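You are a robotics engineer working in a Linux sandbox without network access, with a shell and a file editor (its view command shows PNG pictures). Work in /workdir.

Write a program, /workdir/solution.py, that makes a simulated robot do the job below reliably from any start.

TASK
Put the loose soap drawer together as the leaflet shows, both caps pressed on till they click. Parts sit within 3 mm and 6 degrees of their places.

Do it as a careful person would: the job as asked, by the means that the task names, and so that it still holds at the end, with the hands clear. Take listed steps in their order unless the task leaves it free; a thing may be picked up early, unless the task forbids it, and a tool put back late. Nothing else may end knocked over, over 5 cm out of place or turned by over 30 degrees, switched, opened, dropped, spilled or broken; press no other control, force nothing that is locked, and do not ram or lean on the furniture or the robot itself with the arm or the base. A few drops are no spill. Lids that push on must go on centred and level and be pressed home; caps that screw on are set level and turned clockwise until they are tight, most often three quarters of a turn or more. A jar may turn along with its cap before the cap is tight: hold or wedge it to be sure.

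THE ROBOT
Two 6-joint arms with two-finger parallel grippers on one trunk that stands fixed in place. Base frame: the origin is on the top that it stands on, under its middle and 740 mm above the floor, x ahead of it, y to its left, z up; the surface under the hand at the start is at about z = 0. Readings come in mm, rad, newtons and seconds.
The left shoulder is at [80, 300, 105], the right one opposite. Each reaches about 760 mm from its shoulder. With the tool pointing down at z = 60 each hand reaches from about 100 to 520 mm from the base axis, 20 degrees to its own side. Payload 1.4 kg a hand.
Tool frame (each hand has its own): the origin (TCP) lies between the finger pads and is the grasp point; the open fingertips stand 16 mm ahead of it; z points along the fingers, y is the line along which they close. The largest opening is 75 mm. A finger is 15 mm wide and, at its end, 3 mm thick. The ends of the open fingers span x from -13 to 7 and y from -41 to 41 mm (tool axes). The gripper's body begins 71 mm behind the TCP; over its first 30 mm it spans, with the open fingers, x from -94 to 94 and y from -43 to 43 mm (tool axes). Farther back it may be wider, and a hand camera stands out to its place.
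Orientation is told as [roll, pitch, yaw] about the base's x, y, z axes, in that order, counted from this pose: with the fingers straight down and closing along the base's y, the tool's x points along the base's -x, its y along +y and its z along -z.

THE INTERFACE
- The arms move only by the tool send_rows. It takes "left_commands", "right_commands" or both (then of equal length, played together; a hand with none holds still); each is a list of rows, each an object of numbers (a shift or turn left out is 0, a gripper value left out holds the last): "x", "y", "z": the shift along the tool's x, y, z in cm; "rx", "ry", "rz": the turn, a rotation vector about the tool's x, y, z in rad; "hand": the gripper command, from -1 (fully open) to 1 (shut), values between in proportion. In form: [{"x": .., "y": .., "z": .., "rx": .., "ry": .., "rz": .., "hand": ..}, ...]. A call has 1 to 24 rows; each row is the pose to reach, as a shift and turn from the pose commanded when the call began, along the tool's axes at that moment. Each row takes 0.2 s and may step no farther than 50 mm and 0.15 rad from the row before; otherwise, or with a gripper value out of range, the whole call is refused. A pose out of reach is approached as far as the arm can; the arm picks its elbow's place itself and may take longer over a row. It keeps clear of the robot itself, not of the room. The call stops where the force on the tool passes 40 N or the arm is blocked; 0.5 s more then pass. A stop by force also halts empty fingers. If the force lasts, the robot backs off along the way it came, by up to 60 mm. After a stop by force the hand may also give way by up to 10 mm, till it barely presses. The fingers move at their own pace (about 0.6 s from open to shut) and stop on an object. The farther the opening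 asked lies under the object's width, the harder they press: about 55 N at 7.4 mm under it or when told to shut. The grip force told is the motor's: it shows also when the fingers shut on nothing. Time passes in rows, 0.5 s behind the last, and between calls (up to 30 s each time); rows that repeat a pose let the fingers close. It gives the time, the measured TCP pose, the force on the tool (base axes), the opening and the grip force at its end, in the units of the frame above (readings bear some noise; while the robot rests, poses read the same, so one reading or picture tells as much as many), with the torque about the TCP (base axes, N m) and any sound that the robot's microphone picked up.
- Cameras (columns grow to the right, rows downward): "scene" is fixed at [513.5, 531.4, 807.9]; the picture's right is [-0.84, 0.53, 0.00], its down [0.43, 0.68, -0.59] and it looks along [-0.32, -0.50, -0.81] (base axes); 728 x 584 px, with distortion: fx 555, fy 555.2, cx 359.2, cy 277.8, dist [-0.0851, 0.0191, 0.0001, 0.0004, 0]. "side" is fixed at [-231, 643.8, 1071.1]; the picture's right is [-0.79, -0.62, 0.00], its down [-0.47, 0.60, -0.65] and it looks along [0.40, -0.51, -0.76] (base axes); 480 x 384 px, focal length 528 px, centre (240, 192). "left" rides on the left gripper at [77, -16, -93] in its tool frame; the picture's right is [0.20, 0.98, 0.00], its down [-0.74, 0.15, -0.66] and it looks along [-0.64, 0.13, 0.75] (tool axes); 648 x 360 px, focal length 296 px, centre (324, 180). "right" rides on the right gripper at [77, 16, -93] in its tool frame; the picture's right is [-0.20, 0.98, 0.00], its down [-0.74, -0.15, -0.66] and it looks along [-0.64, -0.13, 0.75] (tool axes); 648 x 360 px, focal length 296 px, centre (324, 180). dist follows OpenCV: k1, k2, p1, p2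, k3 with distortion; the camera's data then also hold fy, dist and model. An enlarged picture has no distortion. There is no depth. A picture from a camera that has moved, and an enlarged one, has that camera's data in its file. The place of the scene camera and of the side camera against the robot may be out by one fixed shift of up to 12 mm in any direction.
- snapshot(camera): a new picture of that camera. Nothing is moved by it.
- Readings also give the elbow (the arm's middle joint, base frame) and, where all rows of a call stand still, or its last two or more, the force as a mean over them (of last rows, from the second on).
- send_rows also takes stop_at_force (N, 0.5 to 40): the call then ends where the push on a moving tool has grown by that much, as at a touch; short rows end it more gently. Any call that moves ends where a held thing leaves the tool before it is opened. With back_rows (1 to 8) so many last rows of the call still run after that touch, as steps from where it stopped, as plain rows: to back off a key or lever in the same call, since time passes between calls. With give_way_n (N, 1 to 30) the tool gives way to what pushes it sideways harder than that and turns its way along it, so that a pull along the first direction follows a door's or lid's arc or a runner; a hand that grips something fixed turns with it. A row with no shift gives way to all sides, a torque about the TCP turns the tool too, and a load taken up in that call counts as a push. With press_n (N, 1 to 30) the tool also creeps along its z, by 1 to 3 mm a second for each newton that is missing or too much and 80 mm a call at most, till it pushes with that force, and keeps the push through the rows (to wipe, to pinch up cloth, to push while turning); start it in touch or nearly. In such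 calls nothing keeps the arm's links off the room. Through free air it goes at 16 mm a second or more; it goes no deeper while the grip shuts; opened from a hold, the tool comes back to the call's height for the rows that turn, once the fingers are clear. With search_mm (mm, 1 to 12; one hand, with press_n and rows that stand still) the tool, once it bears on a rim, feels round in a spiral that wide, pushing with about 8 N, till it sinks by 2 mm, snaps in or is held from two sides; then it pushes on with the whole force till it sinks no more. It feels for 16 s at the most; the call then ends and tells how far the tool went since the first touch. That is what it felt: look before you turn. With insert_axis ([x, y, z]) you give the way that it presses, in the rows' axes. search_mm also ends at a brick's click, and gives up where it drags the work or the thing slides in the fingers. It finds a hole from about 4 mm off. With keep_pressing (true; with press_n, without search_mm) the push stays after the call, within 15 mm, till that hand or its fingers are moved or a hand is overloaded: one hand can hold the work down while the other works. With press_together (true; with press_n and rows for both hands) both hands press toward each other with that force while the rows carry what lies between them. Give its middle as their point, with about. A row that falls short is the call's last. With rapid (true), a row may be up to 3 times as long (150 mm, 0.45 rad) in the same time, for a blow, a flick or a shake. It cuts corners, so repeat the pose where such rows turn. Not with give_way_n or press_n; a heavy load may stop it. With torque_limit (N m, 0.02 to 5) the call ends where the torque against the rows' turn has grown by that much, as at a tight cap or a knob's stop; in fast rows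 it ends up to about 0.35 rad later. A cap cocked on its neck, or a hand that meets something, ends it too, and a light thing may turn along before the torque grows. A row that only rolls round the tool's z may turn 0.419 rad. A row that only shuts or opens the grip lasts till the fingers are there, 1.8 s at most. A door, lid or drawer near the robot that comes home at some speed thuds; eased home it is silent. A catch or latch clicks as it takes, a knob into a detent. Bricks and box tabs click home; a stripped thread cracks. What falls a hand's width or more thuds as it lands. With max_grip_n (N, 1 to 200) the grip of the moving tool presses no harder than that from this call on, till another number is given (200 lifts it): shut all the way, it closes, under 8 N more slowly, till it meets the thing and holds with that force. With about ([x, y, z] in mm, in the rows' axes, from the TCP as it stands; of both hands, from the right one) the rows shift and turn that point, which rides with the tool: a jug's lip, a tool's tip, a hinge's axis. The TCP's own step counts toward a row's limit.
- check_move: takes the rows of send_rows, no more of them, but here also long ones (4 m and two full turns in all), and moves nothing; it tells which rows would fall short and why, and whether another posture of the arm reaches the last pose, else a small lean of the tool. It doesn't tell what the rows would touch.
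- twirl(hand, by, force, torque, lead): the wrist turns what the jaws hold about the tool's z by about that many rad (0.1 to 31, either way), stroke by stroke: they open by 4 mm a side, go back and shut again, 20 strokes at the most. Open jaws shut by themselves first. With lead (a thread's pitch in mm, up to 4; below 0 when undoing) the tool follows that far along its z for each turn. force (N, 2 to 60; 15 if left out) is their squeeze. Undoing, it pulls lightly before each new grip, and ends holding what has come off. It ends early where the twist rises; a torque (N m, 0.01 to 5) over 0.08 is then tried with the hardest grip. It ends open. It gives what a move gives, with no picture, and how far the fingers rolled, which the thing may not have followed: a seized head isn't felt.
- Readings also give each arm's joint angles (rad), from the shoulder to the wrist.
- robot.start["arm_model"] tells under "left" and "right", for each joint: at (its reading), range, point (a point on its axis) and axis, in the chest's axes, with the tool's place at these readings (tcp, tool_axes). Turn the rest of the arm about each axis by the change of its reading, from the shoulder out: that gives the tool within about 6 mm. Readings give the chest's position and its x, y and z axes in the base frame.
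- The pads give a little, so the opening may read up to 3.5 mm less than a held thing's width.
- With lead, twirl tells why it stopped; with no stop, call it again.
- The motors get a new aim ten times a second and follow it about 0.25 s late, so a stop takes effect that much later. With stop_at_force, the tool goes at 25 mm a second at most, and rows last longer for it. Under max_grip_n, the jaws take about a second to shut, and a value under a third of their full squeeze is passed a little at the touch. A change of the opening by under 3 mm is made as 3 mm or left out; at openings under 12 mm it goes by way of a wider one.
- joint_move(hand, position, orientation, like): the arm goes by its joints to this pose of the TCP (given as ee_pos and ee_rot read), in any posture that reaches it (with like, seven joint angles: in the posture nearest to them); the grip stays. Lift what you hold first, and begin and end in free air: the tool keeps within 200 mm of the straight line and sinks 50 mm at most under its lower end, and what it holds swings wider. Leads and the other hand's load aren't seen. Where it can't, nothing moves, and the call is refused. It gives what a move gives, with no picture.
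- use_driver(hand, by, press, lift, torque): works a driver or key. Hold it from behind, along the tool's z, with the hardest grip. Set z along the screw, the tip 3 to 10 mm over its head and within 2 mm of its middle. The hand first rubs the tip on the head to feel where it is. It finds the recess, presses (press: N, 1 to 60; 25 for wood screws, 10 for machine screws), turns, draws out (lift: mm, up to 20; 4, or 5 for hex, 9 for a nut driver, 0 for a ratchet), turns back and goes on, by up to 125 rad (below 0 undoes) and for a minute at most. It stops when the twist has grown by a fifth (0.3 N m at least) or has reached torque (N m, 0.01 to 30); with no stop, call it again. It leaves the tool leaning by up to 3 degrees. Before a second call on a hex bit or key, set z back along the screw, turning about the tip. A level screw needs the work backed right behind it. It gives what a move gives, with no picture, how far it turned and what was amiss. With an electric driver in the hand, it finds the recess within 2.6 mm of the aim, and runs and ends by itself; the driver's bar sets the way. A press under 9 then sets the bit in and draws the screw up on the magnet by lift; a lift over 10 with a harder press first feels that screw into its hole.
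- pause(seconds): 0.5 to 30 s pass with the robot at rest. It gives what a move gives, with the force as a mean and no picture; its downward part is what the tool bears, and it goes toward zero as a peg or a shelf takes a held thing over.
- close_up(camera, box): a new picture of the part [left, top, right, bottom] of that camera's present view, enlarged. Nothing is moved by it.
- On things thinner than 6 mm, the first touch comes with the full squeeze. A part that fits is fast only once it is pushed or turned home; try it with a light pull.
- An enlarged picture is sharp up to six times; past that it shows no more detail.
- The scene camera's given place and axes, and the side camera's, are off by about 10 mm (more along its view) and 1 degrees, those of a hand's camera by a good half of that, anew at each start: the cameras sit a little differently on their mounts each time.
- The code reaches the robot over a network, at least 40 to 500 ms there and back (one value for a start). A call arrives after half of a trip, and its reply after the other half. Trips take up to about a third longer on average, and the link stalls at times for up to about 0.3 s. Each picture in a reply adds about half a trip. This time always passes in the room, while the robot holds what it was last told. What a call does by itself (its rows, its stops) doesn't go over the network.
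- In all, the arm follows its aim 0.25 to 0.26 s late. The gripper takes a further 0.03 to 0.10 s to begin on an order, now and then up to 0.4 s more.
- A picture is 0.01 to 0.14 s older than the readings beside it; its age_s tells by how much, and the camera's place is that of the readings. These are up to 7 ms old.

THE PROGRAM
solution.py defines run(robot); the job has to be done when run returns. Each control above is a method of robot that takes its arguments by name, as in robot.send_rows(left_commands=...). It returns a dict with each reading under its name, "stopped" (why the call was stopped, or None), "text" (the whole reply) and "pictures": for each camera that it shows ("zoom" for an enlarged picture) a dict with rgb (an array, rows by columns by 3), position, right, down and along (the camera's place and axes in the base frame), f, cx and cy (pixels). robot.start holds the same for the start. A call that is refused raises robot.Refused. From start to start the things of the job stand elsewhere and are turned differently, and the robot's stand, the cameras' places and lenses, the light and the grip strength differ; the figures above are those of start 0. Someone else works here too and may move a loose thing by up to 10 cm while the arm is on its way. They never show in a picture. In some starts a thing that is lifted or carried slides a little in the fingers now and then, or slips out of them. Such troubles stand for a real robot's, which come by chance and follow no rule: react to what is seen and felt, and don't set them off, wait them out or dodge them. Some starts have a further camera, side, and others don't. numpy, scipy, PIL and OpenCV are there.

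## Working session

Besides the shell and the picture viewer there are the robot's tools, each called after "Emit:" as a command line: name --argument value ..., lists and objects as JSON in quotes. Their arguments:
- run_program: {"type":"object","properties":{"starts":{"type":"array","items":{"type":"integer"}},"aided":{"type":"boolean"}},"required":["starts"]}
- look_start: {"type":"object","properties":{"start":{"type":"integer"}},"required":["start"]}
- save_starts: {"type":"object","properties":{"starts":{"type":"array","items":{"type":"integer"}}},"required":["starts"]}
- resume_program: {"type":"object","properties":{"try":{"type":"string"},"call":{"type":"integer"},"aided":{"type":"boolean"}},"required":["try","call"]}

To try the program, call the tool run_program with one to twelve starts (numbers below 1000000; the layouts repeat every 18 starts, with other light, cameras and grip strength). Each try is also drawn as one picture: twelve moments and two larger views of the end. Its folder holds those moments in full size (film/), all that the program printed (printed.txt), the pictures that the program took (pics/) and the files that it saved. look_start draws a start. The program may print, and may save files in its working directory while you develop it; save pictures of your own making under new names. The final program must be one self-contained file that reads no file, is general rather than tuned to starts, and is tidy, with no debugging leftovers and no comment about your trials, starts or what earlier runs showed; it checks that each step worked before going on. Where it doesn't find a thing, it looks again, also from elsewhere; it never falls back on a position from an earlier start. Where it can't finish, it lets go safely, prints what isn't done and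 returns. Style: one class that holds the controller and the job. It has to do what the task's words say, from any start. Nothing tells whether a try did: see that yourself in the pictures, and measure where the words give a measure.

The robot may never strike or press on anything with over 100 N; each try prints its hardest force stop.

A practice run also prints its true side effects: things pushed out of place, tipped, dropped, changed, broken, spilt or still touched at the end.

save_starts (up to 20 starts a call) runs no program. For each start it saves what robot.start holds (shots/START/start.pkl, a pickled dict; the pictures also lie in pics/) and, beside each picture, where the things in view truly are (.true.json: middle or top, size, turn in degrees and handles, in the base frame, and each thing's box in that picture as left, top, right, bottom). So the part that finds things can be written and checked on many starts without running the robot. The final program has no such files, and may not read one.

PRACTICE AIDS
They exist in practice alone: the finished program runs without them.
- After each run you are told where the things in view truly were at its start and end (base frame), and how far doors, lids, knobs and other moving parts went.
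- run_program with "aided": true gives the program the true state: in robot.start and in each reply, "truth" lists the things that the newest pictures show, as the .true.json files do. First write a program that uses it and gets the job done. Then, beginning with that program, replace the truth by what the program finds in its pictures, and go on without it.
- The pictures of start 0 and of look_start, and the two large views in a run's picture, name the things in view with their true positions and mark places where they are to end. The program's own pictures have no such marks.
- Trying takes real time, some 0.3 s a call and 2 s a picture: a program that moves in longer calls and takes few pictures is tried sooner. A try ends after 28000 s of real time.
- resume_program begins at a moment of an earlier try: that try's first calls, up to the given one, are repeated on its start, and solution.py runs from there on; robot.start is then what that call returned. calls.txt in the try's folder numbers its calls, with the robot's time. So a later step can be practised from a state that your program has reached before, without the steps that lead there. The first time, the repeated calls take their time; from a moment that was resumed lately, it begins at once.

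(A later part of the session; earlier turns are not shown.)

Emit:
run_program --starts '[1,4,7,9,10,11,12,13,14,17]' --aided true

```text
start 1: the program ran to its end; ended at 13 s after 23 calls; force stops 0; side effects: none; picture: runs/007_start1/film.png
truly, at the start (base frame, mm): long divider middle [274.0, 235.0, 40.0], turned -89.0 degrees; short divider middle [332.0, 341.0, 40.0], turned -89.0 degrees; liquid gate middle [252.0, 340.0, 40.0], turned -89.0 degrees; softener cup middle [247.0, -65.0, 39.0], turned -89.0 degrees; prewash sieve middle [197.0, -227.0, 38.0], turned 34.0 degrees; level float middle [182.0, 289.0, 23.0], turned 114.0 degrees; drawer front panel middle [395.0, -245.0, 46.0], turned -57.0 degrees; siphon cap middle [240.0, -122.0, 21.0], turned 35.0 degrees; release catch middle [199.0, -155.0, 22.0], turned -113.0 degrees; soap drawer leaflet middle [547.0, 124.0, 133.0], turned -90.0 degrees; soap drawer middle [285.0, 90.0, 42.0], turned -89.0 degrees; soap drawer parts board middle [275.0, 90.0, 12.0], turned -89.0 degrees; small yellow t-shirt middle [205.0, 576.0, 30.0], its own corners (two of the hem, then the upper outer ends) [[151.0, 559.0, 1.0], [162.0, 622.0, 1.0], [185.0, 671.0, 1.0], [249.0, 559.0, 1.0]], the middle of its top edge [192.0, 627.0, 33.0], 21% lying open
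truly, at the end (base frame, mm): long divider middle [274.0, 235.0, 40.0], turned -89.0 degrees; short divider middle [332.0, 341.0, 40.0], turned -89.0 degrees; liquid gate middle [252.0, 340.0, 40.0], turned -89.0 degrees; softener cup middle [247.0, -65.0, 39.0], turned -89.0 degrees; prewash sieve middle [197.0, -227.0, 38.0], turned 34.0 degrees; level float middle [182.0, 289.0, 23.0], turned 114.0 degrees; drawer front panel middle [395.0, -245.0, 46.0], turned -57.0 degrees; siphon cap middle [240.0, -122.0, 21.0], turned 35.0 degrees; release catch middle [199.0, -155.0, 22.0], turned -113.0 degrees; soap drawer middle [285.0, 90.0, 42.0], turned -89.0 degrees; soap drawer parts board middle [275.0, 90.0, 12.0], turned -89.0 degrees; soap drawer leaflet middle [547.0, 124.0, 133.0], turned -90.0 degrees

start 4: the program ran to its end; ended at 9 s after 23 calls; force stops 0; side effects: none; picture: runs/007_start4/film.png
truly, at the start (base frame, mm): long divider middle [295.0, 140.0, 40.0], turned -83.0 degrees; short divider middle [341.0, 252.0, 40.0], turned -83.0 degrees; liquid gate middle [261.0, 242.0, 40.0], turned -83.0 degrees; softener cup middle [268.0, -182.0, 39.0], turned 6.0 degrees; prewash sieve middle [309.0, -318.0, 38.0], turned 1.0 degrees; level float middle [116.0, 173.0, 11.0], turned 62.0 degrees; drawer front panel middle [445.0, -208.0, 47.0], turned -83.0 degrees; siphon cap middle [362.0, -219.0, 33.0], turned -83.0 degrees; release catch middle [395.0, -274.0, 22.0], turned 53.0 degrees; small yellow t-shirt middle [186.0, 471.0, 30.0], its own corners (two of the hem, then the upper outer ends) [[135.0, 448.0, 1.0], [139.0, 512.0, 1.0], [156.0, 563.0, 1.0], [233.0, 459.0, 1.0]], the middle of its top edge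 [168.0, 520.0, 33.0], 21% lying open; soap drawer middle [324.0, -2.0, 42.0], turned -83.0 degrees; soap drawer parts board middle [314.0, -3.0, 12.0], turned -83.0 degrees; soap drawer leaflet middle [585.0, -21.0, 133.0], turned -84.0 degrees
truly, at the end (base frame, mm): long divider middle [295.0, 140.0, 40.0], turned -83.0 degrees; short divider middle [341.0, 252.0, 40.0], turned -83.0 degrees; liquid gate middle [261.0, 242.0, 40.0], turned -83.0 degrees; softener cup middle [268.0, -182.0, 39.0], turned 6.0 degrees; prewash sieve middle [309.0, -318.0, 38.0], turned 1.0 degrees; level float middle [116.0, 173.0, 11.0], turned 62.0 degrees; drawer front panel middle [445.0, -208.0, 47.0], turned -83.0 degrees; siphon cap middle [362.0, -219.0, 33.0], turned -83.0 degrees; release catch middle [395.0, -274.0, 22.0], turned 53.0 degrees; soap drawer middle [324.0, -2.0, 42.0], turned -83.0 degrees; soap drawer parts board middle [314.0, -3.0, 12.0], turned -83.0 degrees; soap drawer leaflet middle [585.0, -21.0, 133.0], turned -84.0 degrees; small yellow t-shirt middle [186.0, 471.0, 30.0], its own corners (two of the hem, then the upper outer ends) [[135.0, 448.0, 1.0], [139.0, 512.0, 1.0], [156.0, 563.0, 1.0], [233.0, 459.0, 1.0]], the middle of its top edge [168.0, 520.0, 33.0], 21% lying open

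start 7: the program ran to its end; ended at 10 s after 23 calls; force stops 0; side effects: none; picture: runs/007_start7/film.png
truly, at the start (base frame, mm): long divider middle [368.0, 75.0, 24.0], turned -103.0 degrees; short divider middle [449.0, 179.0, 40.0], turned -103.0 degrees; liquid gate middle [371.0, 198.0, 40.0], turned -103.0 degrees; softener cup middle [226.0, -193.0, 39.0], turned -177.0 degrees; prewash sieve middle [231.0, -349.0, 38.0], turned 99.0 degrees; level float middle [222.0, 216.0, 11.0], turned 64.0 degrees; drawer front panel middle [383.0, -288.0, 47.0], turned -103.0 degrees; siphon cap middle [288.0, -238.0, 21.0], turned 170.0 degrees; release catch middle [412.0, -365.0, 9.0], turned -108.0 degrees; small yellow t-shirt middle [382.0, 439.0, 30.0], its own corners (two of the hem, then the upper outer ends) [[326.0, 435.0, 1.0], [352.0, 493.0, 1.0], [386.0, 536.0, 1.0], [421.0, 411.0, 1.0]], the middle of its top edge [382.0, 491.0, 33.0], 21% lying open; soap drawer middle [343.0, -53.0, 42.0], turned -103.0 degrees; soap drawer leaflet middle [590.0, -89.0, 133.0], turned -104.0 degrees; soap drawer parts board middle [333.0, -50.0, 12.0], turned -103.0 degrees
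truly, at the end (base frame, mm): long divider middle [368.0, 75.0, 24.0], turned -103.0 degrees; short divider middle [449.0, 179.0, 40.0], turned -103.0 degrees; liquid gate middle [371.0, 198.0, 40.0], turned -103.0 degrees; softener cup middle [226.0, -193.0, 39.0], turned -177.0 degrees; prewash sieve middle [231.0, -349.0, 38.0], turned 99.0 degrees; level float middle [222.0, 216.0, 11.0], turned 64.0 degrees; drawer front panel middle [383.0, -288.0, 47.0], turned -103.0 degrees; siphon cap middle [288.0, -238.0, 21.0], turned 170.0 degrees; release catch middle [412.0, -365.0, 9.0], turned -108.0 degrees; soap drawer middle [343.0, -53.0, 42.0], turned -103.0 degrees; soap drawer parts board middle [333.0, -50.0, 12.0], turned -103.0 degrees; soap drawer leaflet middle [590.0, -89.0, 133.0], turned -104.0 degrees; small yellow t-shirt middle [382.0, 439.0, 30.0], its own corners (two of the hem, then the upper outer ends) [[326.0, 435.0, 1.0], [352.0, 493.0, 1.0], [386.0, 536.0, 1.0], [421.0, 411.0, 1.0]], the middle of its top edge [382.0, 491.0, 33.0], 21% lying open

start 9: the program ran to its end; ended at 11 s after 23 calls; force stops 0; side effects: none; picture: runs/007_start9/film.png
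truly, at the start (base frame, mm): long divider middle [423.0, 192.0, 40.0], turned -101.0 degrees; short divider middle [502.0, 284.0, 40.0], turned -101.0 degrees; liquid gate middle [423.0, 299.0, 40.0], turned -101.0 degrees; softener cup middle [313.0, -104.0, 39.0], turned 177.0 degrees; prewash sieve middle [286.0, -209.0, 38.0], turned -101.0 degrees; level float middle [309.0, 398.0, 11.0], turned -103.0 degrees; drawer front panel middle [457.0, -186.0, 47.0], turned -101.0 degrees; siphon cap middle [386.0, -92.0, 22.0], turned -34.0 degrees; release catch middle [353.0, -319.0, 9.0], turned -5.0 degrees; small yellow t-shirt middle [423.0, 540.0, 30.0], its own corners (two of the hem, then the upper outer ends) [[367.0, 534.0, 1.0], [391.0, 593.0, 1.0], [423.0, 637.0, 1.0], [464.0, 514.0, 1.0]], the middle of its top edge [421.0, 592.0, 33.0], 21% lying open; soap drawer middle [406.0, 48.0, 42.0], turned -101.0 degrees; soap drawer parts board middle [396.0, 49.0, 12.0], turned -101.0 degrees; soap drawer leaflet middle [654.0, 6.0, 133.0], turned -100.0 degrees
truly, at the end (base frame, mm): long divider middle [423.0, 192.0, 40.0], turned -101.0 degrees; short divider middle [502.0, 284.0, 40.0], turned -101.0 degrees; liquid gate middle [423.0, 299.0, 40.0], turned -101.0 degrees; softener cup middle [313.0, -104.0, 39.0], turned 177.0 degrees; prewash sieve middle [286.0, -209.0, 38.0], turned -101.0 degrees; level float middle [309.0, 398.0, 11.0], turned -103.0 degrees; drawer front panel middle [457.0, -186.0, 47.0], turned -101.0 degrees; siphon cap middle [386.0, -92.0, 22.0], turned -34.0 degrees; release catch middle [353.0, -319.0, 9.0], turned -5.0 degrees; soap drawer middle [406.0, 48.0, 42.0], turned -101.0 degrees; soap drawer parts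 board middle [396.0, 49.0, 12.0], turned -101.0 degrees; soap drawer leaflet middle [654.0, 6.0, 133.0], turned -100.0 degrees

start 10: the program ran to its end; ended at 8 s after 23 calls; force stops 0; side effects: none; picture: runs/007_start10/film.png
truly, at the start (base frame, mm): long divider middle [352.0, 152.0, 40.0], turned -91.0 degrees; short divider middle [413.0, 256.0, 40.0], turned -91.0 degrees; liquid gate middle [333.0, 257.0, 40.0], turned -91.0 degrees; softener cup middle [354.0, -166.0, 39.0], turned -14.0 degrees; prewash sieve middle [285.0, -267.0, 38.0], turned -91.0 degrees; level float middle [201.0, 294.0, 11.0], turned 120.0 degrees; drawer front panel middle [449.0, -215.0, 47.0], turned -91.0 degrees; siphon cap middle [262.0, -208.0, 22.0], turned -20.0 degrees; release catch middle [499.0, -275.0, 9.0], turned 91.0 degrees; small yellow t-shirt middle [293.0, 495.0, 30.0], its own corners (two of the hem, then the upper outer ends) [[238.0, 479.0, 1.0], [252.0, 542.0, 1.0], [276.0, 591.0, 1.0], [337.0, 476.0, 1.0]], the middle of its top edge [282.0, 546.0, 33.0], 21% lying open; soap drawer middle [359.0, 7.0, 42.0], turned -91.0 degrees; soap drawer parts board middle [349.0, 7.0, 12.0], turned -91.0 degrees; soap drawer leaflet middle [622.0, -8.0, 133.0], turned -90.0 degrees; shower head body middle [573.0, 288.0, -169.0], turned -91.0 degrees; shower head parts board middle [579.0, 288.0, -198.0], turned -91.0 degrees; spray plate middle [621.0, 132.0, -194.0], turned -91.0 degrees
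truly, at the end (base frame, mm): long divider middle [352.0, 152.0, 40.0], turned -91.0 degrees; short divider middle [413.0, 256.0, 40.0], turned -91.0 degrees; liquid gate middle [333.0, 257.0, 40.0], turned -91.0 degrees; softener cup middle [354.0, -166.0, 39.0], turned -14.0 degrees; prewash sieve middle [285.0, -267.0, 38.0], turned -91.0 degrees; level float middle [201.0, 294.0, 11.0], turned 120.0 degrees; drawer front panel middle [449.0, -215.0, 47.0], turned -91.0 degrees; siphon cap middle [262.0, -208.0, 22.0], turned -20.0 degrees; release catch middle [499.0, -275.0, 9.0], turned 91.0 degrees; soap drawer middle [359.0, 7.0, 42.0], turned -91.0 degrees; soap drawer parts board middle [349.0, 7.0, 12.0], turned -91.0 degrees; soap drawer leaflet middle [622.0, -8.0, 133.0], turned -90.0 degrees; small yellow t-shirt middle [293.0, 495.0, 30.0], its own corners (two of the hem, then the upper outer ends) [[238.0, 479.0, 1.0], [252.0, 542.0, 1.0], [276.0, 591.0, 1.0], [337.0, 476.0, 1.0]], the middle of its top edge [282.0, 546.0, 33.0], 21% lying open

start 11: the program ran to its end; ended at 17 s after 23 calls; force stops 0; side effects: none; picture: runs/007_start11/film.png
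truly, at the start (base frame, mm): long divider middle [376.0, 220.0, 40.0], turned -99.0 degrees; short divider middle [451.0, 314.0, 40.0], turned -99.0 degrees; liquid gate middle [372.0, 326.0, 40.0], turned -99.0 degrees; softener cup middle [301.0, -73.0, 39.0], turned -99.0 degrees; prewash sieve middle [276.0, -162.0, 38.0], turned -40.0 degrees; level float middle [237.0, 307.0, 11.0], turned -25.0 degrees; drawer front panel middle [424.0, -157.0, 47.0], turned -99.0 degrees; siphon cap middle [378.0, -105.0, 22.0], turned -19.0 degrees; release catch middle [366.0, -283.0, 9.0], turned 170.0 degrees; soap drawer middle [364.0, 75.0, 42.0], turned -99.0 degrees; soap drawer parts board middle [354.0, 76.0, 12.0], turned -99.0 degrees; small yellow t-shirt middle [363.0, 567.0, 30.0], its own corners (two of the hem, then the upper outer ends) [[307.0, 559.0, 1.0], [329.0, 619.0, 1.0], [359.0, 665.0, 1.0], [404.0, 543.0, 1.0]], the middle of its top edge [359.0, 620.0, 33.0], 21% lying open; soap drawer leaflet middle [604.0, 10.0, 133.0], turned -97.0 degrees
truly, at the end (base frame, mm): long divider middle [376.0, 220.0, 40.0], turned -99.0 degrees; short divider middle [451.0, 314.0, 40.0], turned -99.0 degrees; liquid gate middle [372.0, 326.0, 40.0], turned -99.0 degrees; softener cup middle [301.0, -73.0, 39.0], turned -99.0 degrees; prewash sieve middle [276.0, -162.0, 38.0], turned -40.0 degrees; level float middle [237.0, 307.0, 11.0], turned -25.0 degrees; drawer front panel middle [424.0, -157.0, 47.0], turned -99.0 degrees; siphon cap middle [378.0, -105.0, 22.0], turned -19.0 degrees; release catch middle [366.0, -283.0, 9.0], turned 170.0 degrees; soap drawer middle [364.0, 75.0, 42.0], turned -99.0 degrees; soap drawer parts board middle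 [354.0, 76.0, 12.0], turned -99.0 degrees; soap drawer leaflet middle [604.0, 10.0, 133.0], turned -97.0 degrees

start 12: the program ran to its end; ended at 16 s after 23 calls; force stops 0; side effects: none; picture: runs/007_start12/film.png
truly, at the start (base frame, mm): long divider middle [502.0, 295.0, 18.0], turned -110.0 degrees; short divider middle [458.0, 339.0, 40.0], turned -96.0 degrees; liquid gate middle [378.0, 348.0, 40.0], turned -96.0 degrees; softener cup middle [273.0, -49.0, 39.0], turned 93.0 degrees; prewash sieve middle [260.0, -237.0, 34.0], turned 87.0 degrees; level float middle [228.0, 319.0, 11.0], turned -100.0 degrees; drawer front panel middle [469.0, -149.0, 47.0], turned -97.0 degrees; siphon cap middle [408.0, -66.0, 21.0], turned -119.0 degrees; release catch middle [352.0, -247.0, 9.0], turned 172.0 degrees; soap drawer middle [380.0, 96.0, 42.0], turned -96.0 degrees; soap drawer parts board middle [370.0, 97.0, 12.0], turned -96.0 degrees; small yellow t-shirt middle [361.0, 589.0, 30.0], its own corners (two of the hem, then the upper outer ends) [[305.0, 578.0, 1.0], [324.0, 639.0, 1.0], [353.0, 686.0, 1.0], [403.0, 566.0, 1.0]], the middle of its top edge [354.0, 641.0, 33.0], 21% lying open; soap drawer leaflet middle [637.0, 65.0, 133.0], turned -96.0 degrees
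truly, at the end (base frame, mm): long divider middle [502.0, 295.0, 18.0], turned -110.0 degrees; short divider middle [458.0, 339.0, 40.0], turned -96.0 degrees; liquid gate middle [378.0, 348.0, 40.0], turned -96.0 degrees; softener cup middle [273.0, -49.0, 39.0], turned 93.0 degrees; prewash sieve middle [260.0, -237.0, 34.0], turned 87.0 degrees; level float middle [228.0, 319.0, 11.0], turned -100.0 degrees; drawer front panel middle [469.0, -149.0, 47.0], turned -97.0 degrees; siphon cap middle [408.0, -66.0, 21.0], turned -119.0 degrees; release catch middle [352.0, -247.0, 9.0], turned 172.0 degrees; soap drawer middle [380.0, 96.0, 42.0], turned -96.0 degrees; soap drawer parts board middle [370.0, 97.0, 12.0], turned -96.0 degrees; soap drawer leaflet middle [637.0, 65.0, 133.0], turned -96.0 degrees

start 13: the program ran to its end; ended at 9 s after 23 calls; force stops 0; side effects: none; picture: runs/007_start13/film.png
truly, at the start (base frame, mm): long divider middle [355.0, 214.0, 40.0], turned -174.0 degrees; short divider middle [383.0, 268.0, 40.0], turned -87.0 degrees; liquid gate middle [303.0, 265.0, 40.0], turned -87.0 degrees; softener cup middle [259.0, -145.0, 39.0], turned 158.0 degrees; prewash sieve middle [266.0, -266.0, 38.0], turned 137.0 degrees; level float middle [137.0, 284.0, 11.0], turned -68.0 degrees; drawer front panel middle [448.0, -199.0, 47.0], turned -87.0 degrees; siphon cap middle [407.0, -102.0, 21.0], turned -61.0 degrees; release catch middle [449.0, -350.0, 10.0], turned 125.0 degrees; soap drawer leaflet middle [592.0, 108.0, 133.0], turned -89.0 degrees; small yellow t-shirt middle [247.0, 499.0, 30.0], its own corners (two of the hem, then the upper outer ends) [[194.0, 481.0, 1.0], [203.0,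 544.0, 1.0], [225.0, 594.0, 1.0], [292.0, 484.0, 1.0]], the middle of its top edge [233.0, 550.0, 33.0], 21% lying open; soap drawer middle [344.0, 16.0, 42.0], turned -87.0 degrees; soap drawer parts board middle [334.0, 16.0, 12.0], turned -87.0 degrees; shower head parts board middle [546.0, 311.0, -198.0], turned -87.0 degrees
truly, at the end (base frame, mm): long divider middle [355.0, 214.0, 40.0], turned -174.0 degrees; short divider middle [383.0, 268.0, 40.0], turned -87.0 degrees; liquid gate middle [303.0, 265.0, 40.0], turned -87.0 degrees; softener cup middle [259.0, -145.0, 39.0], turned 158.0 degrees; prewash sieve middle [266.0, -266.0, 38.0], turned 137.0 degrees; level float middle [137.0, 284.0, 11.0], turned -68.0 degrees; drawer front panel middle [448.0, -199.0, 47.0], turned -87.0 degrees; siphon cap middle [407.0, -102.0, 21.0], turned -61.0 degrees; release catch middle [449.0, -350.0, 10.0], turned 125.0 degrees; soap drawer middle [344.0, 16.0, 42.0], turned -87.0 degrees; soap drawer parts board middle [334.0, 16.0, 12.0], turned -87.0 degrees; soap drawer leaflet middle [592.0, 108.0, 133.0], turned -89.0 degrees; small yellow t-shirt middle [247.0, 499.0, 30.0], its own corners (two of the hem, then the upper outer ends) [[194.0, 481.0, 1.0], [203.0, 544.0, 1.0], [225.0, 594.0, 1.0], [292.0, 484.0, 1.0]], the middle of its top edge [233.0, 550.0, 33.0], 21% lying open

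start 14: the program ran to its end; ended at 10 s after 23 calls; force stops 0; side effects: none; picture: runs/007_start14/film.png
truly, at the start (base frame, mm): long divider middle [403.0, 131.0, 33.0], turned 91.0 degrees; short divider middle [417.0, 285.0, 40.0], turned -88.0 degrees; liquid gate middle [337.0, 282.0, 40.0], turned -88.0 degrees; softener cup middle [290.0, -135.0, 39.0], turned -33.0 degrees; prewash sieve middle [298.0, -264.0, 38.0], turned -97.0 degrees; level float middle [183.0, 215.0, 11.0], turned 33.0 degrees; drawer front panel middle [508.0, -234.0, 47.0], turned -88.0 degrees; siphon cap middle [472.0, -80.0, 21.0], turned -173.0 degrees; release catch middle [372.0, -238.0, 22.0], turned -67.0 degrees; small yellow t-shirt middle [285.0, 518.0, 30.0], its own corners (two of the hem, then the upper outer ends) [[231.0, 499.0, 1.0], [241.0, 562.0, 1.0], [263.0, 612.0, 1.0], [330.0, 501.0, 1.0]], the middle of its top edge [271.0, 568.0, 33.0], 21% lying open; soap drawer middle [376.0, 33.0, 42.0], turned -88.0 degrees; soap drawer parts board middle [366.0, 33.0, 12.0], turned -88.0 degrees; soap drawer leaflet middle [626.0, 42.0, 133.0], turned -88.0 degrees
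truly, at the end (base frame, mm): long divider middle [403.0, 131.0, 33.0], turned 91.0 degrees; short divider middle [417.0, 285.0, 40.0], turned -88.0 degrees; liquid gate middle [337.0, 282.0, 40.0], turned -88.0 degrees; softener cup middle [290.0, -135.0, 39.0], turned -33.0 degrees; prewash sieve middle [298.0, -264.0, 38.0], turned -97.0 degrees; level float middle [183.0, 215.0, 11.0], turned 33.0 degrees; drawer front panel middle [508.0, -234.0, 47.0], turned -88.0 degrees; siphon cap middle [472.0, -80.0, 21.0], turned -173.0 degrees; release catch middle [372.0, -238.0, 22.0], turned -67.0 degrees; soap drawer middle [376.0, 33.0, 42.0], turned -88.0 degrees; soap drawer parts board middle [366.0, 33.0, 12.0], turned -88.0 degrees; soap drawer leaflet middle [626.0, 42.0, 133.0], turned -88.0 degrees; small yellow t-shirt middle [285.0, 518.0, 30.0], its own corners (two of the hem, then the upper outer ends) [[231.0, 499.0, 1.0], [241.0, 562.0, 1.0], [263.0, 612.0, 1.0], [330.0, 501.0, 1.0]], the middle of its top edge [271.0, 568.0, 33.0], 21% lying open

start 17: the program ran to its end; ended at 7 s after 23 calls; force stops 0; side effects: none; picture: runs/007_start17/film.png
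truly, at the start (base frame, mm): long divider middle [405.0, 190.0, 40.0], turned -101.0 degrees; short divider middle [484.0, 281.0, 40.0], turned -101.0 degrees; liquid gate middle [406.0, 297.0, 40.0], turned -101.0 degrees; softener cup middle [319.0, -99.0, 39.0], turned -101.0 degrees; prewash sieve middle [244.0, -276.0, 35.0], turned 56.0 degrees; level float middle [350.0, 375.0, 23.0], turned -43.0 degrees; drawer front panel middle [434.0, -276.0, 47.0], turned 50.0 degrees; siphon cap middle [256.0, -148.0, 22.0], turned -41.0 degrees; release catch middle [323.0, -271.0, 22.0], turned 15.0 degrees; small yellow t-shirt middle [406.0, 538.0, 30.0], its own corners (two of the hem, then the upper outer ends) [[350.0, 532.0, 1.0], [374.0, 591.0, 1.0], [406.0, 635.0, 1.0], [447.0, 512.0, 1.0]], the middle of its top edge [404.0, 590.0, 33.0], 21% lying open; soap drawer middle [388.0, 45.0, 42.0], turned -101.0 degrees; soap drawer parts board middle [378.0, 47.0, 12.0], turned -101.0 degrees; soap drawer leaflet middle [662.0, 105.0, 133.0], turned -103.0 degrees; shower head parts board middle [653.0, 285.0, -198.0], turned -101.0 degrees
truly, at the end (base frame, mm): long divider middle [405.0, 190.0, 40.0], turned -101.0 degrees; short divider middle [484.0, 281.0, 40.0], turned -101.0 degrees; liquid gate middle [406.0, 297.0, 40.0], turned -101.0 degrees; softener cup middle [319.0, -99.0, 39.0], turned -101.0 degrees; prewash sieve middle [244.0, -276.0, 35.0], turned 56.0 degrees; level float middle [350.0, 375.0, 23.0], turned -43.0 degrees; drawer front panel middle [434.0, -276.0, 47.0], turned 50.0 degrees; siphon cap middle [256.0, -148.0, 22.0], turned -41.0 degrees; release catch middle [323.0, -271.0, 22.0], turned 15.0 degrees; soap drawer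 middle [388.0, 45.0, 42.0], turned -101.0 degrees; soap drawer parts board middle [378.0, 47.0, 12.0], turned -101.0 degrees; soap drawer leaflet middle [662.0, 105.0, 133.0], turned -103.0 degrees; small yellow t-shirt middle [406.0, 538.0, 30.0], its own corners (two of the hem, then the upper outer ends) [[350.0, 532.0, 1.0], [374.0, 591.0, 1.0], [406.0, 635.0, 1.0], [447.0, 512.0, 1.0]], the middle of its top edge [404.0, 590.0, 33.0], 21% lying open
```

```bash
cd /workdir; ls -l --time-style=full-iso runs/007*/data.pkl | awk '{print $7,$9}'
cat > dev/mont.py <<'E'
import pickle,glob,cv2,numpy as np,sys
def mont(I,n,path,size=None):
    if size: I=[cv2.resize(i,size,interpolation=cv2.INTER_AREA) for i in I]
    h=max(i.shape[0] for i in I); w=max(i.shape[1] for i in I)
    I=[np.pad(i,((0,h-i.shape[0]),(0,w-i.shape[1]),(0,0))) for i in I]
    while len(I)%n: I.append(np.zeros_like(I[0]))
    cv2.imwrite(path,np.vstack([np.hstack(I[k:k+n]) for k in range(0,len(I),n)])[:,:,::-1])
def load(s): return pickle.load(open(f'/workdir/runs/007_start{s}/data.pkl','rb'))
def pics(s,tag): return [p for p in load(s)[1] if p['tag']==tag]
E
cd dev; python3 -c "
from mont import *
mont([pics(4,'soap drawer')[k]['rgb'] for k in (1,2,3,4)],2,'../v/a.png')
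mont([pics(s,'drawer front panel')[0]['rgb'] for s in (1,4,9,14)],2,'../v/b.png')
mont([pics(s,'hand')[0]['rgb'] for s in (4,9,10,11,12,17)],3,'../v/c.png',(582,467))
"
```

```text
12:01:30.391153378 runs/007_start1/data.pkl
12:02:13.671154960 runs/007_start10/data.pkl
12:01:31.003153400 runs/007_start11/data.pkl
12:01:34.719153536 runs/007_start12/data.pkl
12:01:52.947154202 runs/007_start13/data.pkl
12:02:18.503155136 runs/007_start14/data.pkl
12:01:21.991153071 runs/007_start17/data.pkl
12:01:51.959154166 runs/007_start4/data.pkl
12:01:54.979154277 runs/007_start7/data.pkl
12:01:58.031154388 runs/007_start9/data.pkl
```

View /workdir/v/a.png

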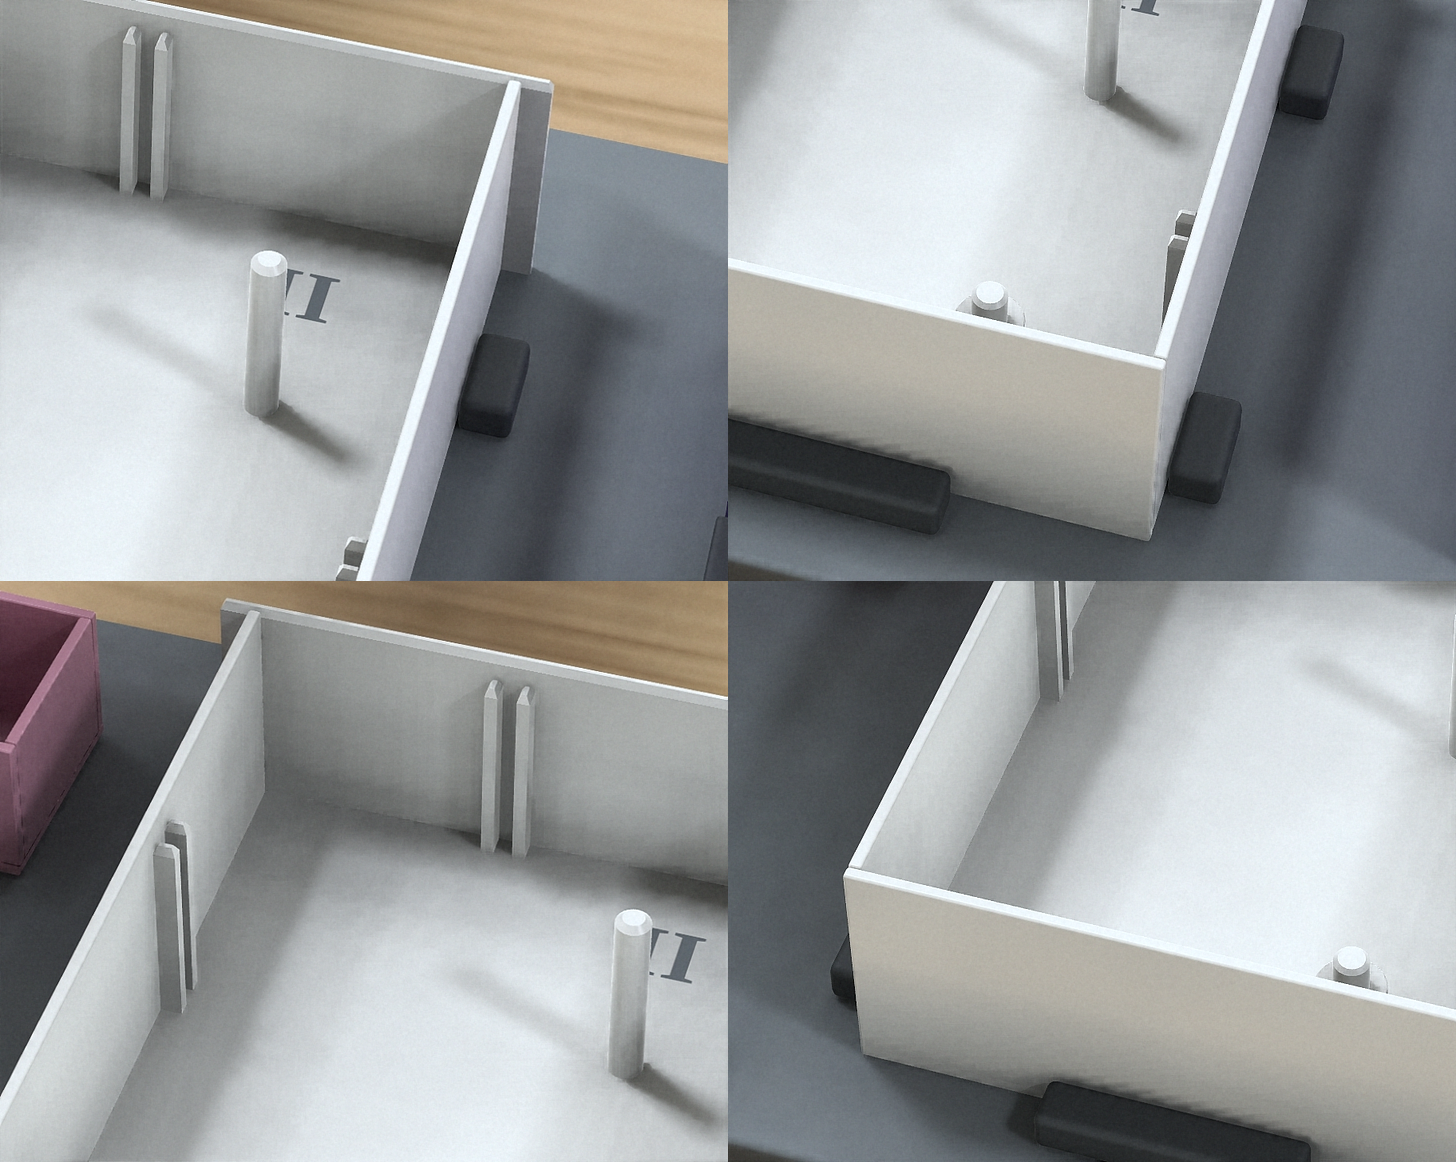

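View /workdir/v/b.png

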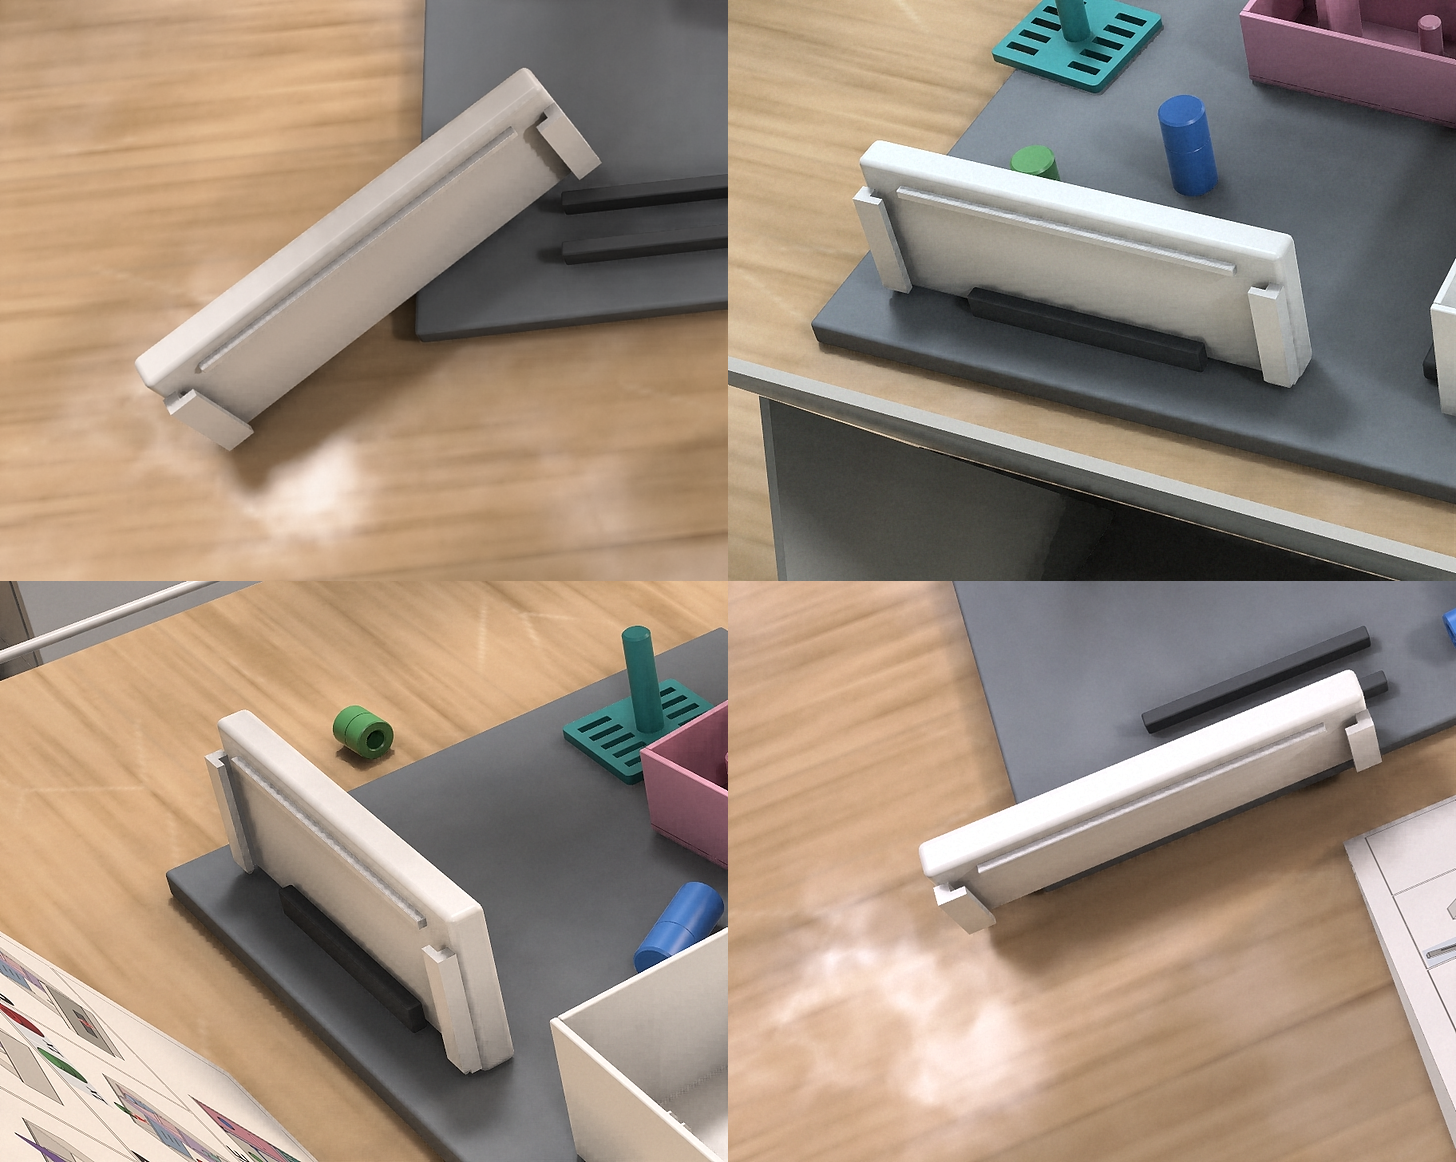

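View /workdir/v/c.png

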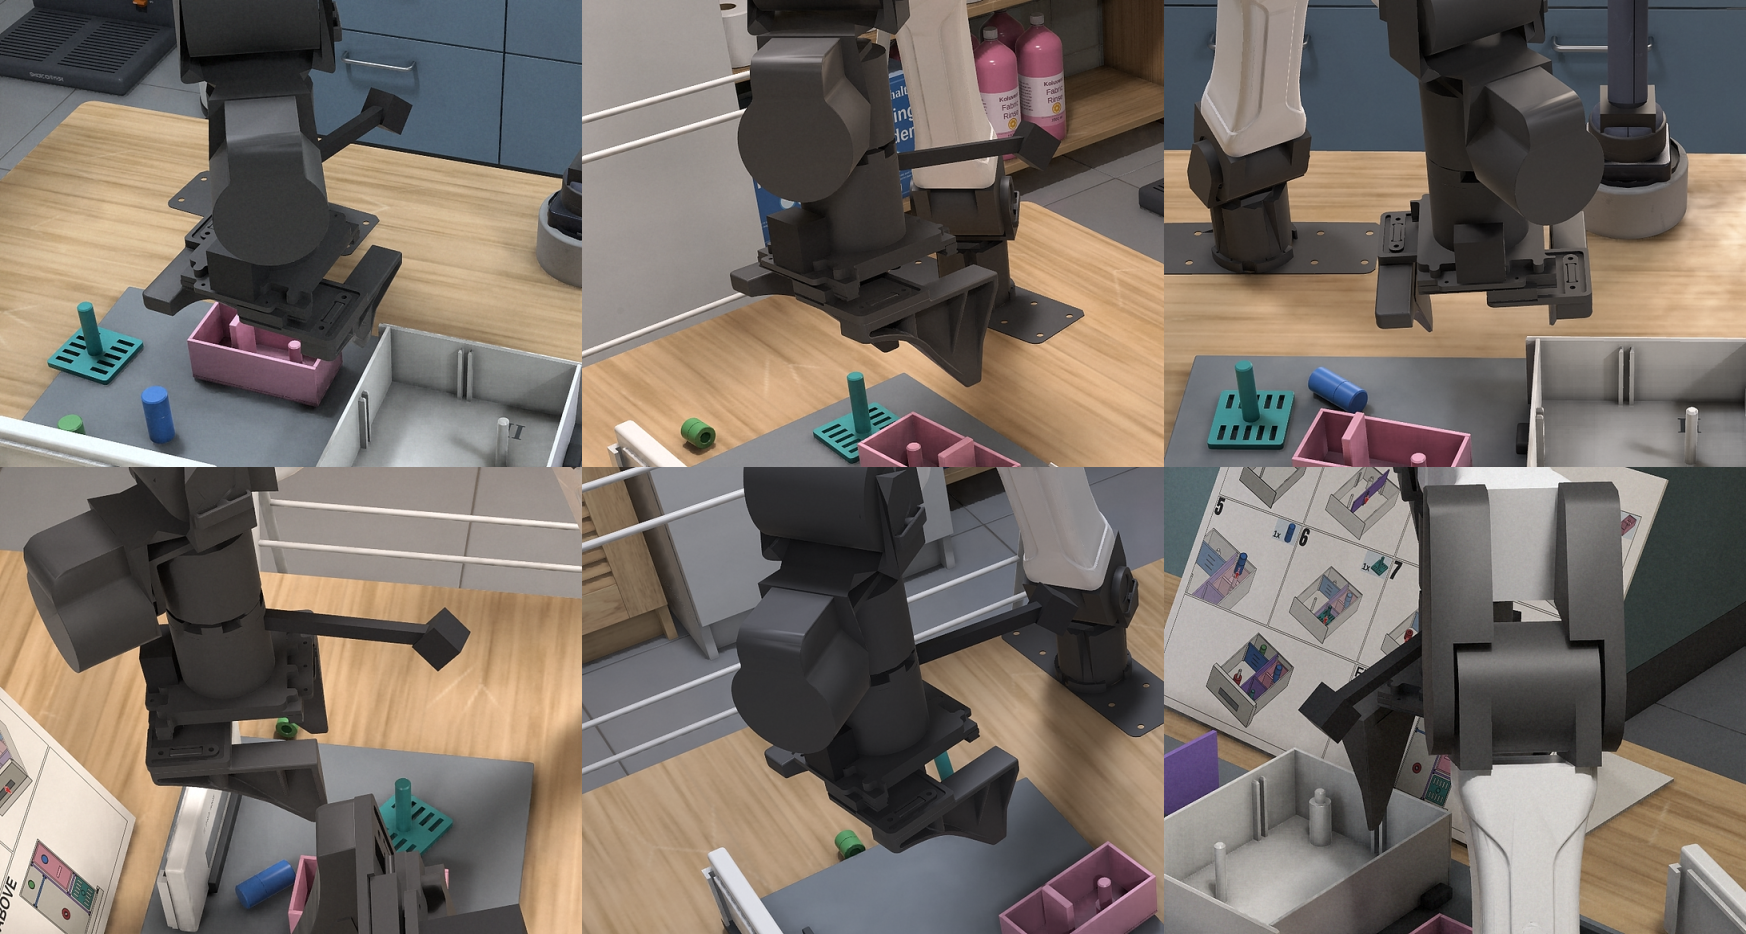

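```bash
cd /workdir/dev; python3 -c "
from mont import *
mont([pics(s,'long divider')[0]['rgb'] for s in (7,9,12,14)]+[pics(s,'softener cup')[0]['rgb'] for s in (1,14)],3,'../v/a.png',(655,523))
c=lambda i:i[140:440,214:514]
mont([c(pics(s,t)[0]['rgb']) for s,t in ((9,'release catch'),(13,'release catch'),(4,'release catch'),(9,'level float'),(13,'level float'),(1,'siphon cap'),(4,'siphon cap'),(11,'siphon cap'),(7,'siphon cap'),(12,'siphon cap'))],5,'../v/b.png')
"
```

```text
(no output)
```

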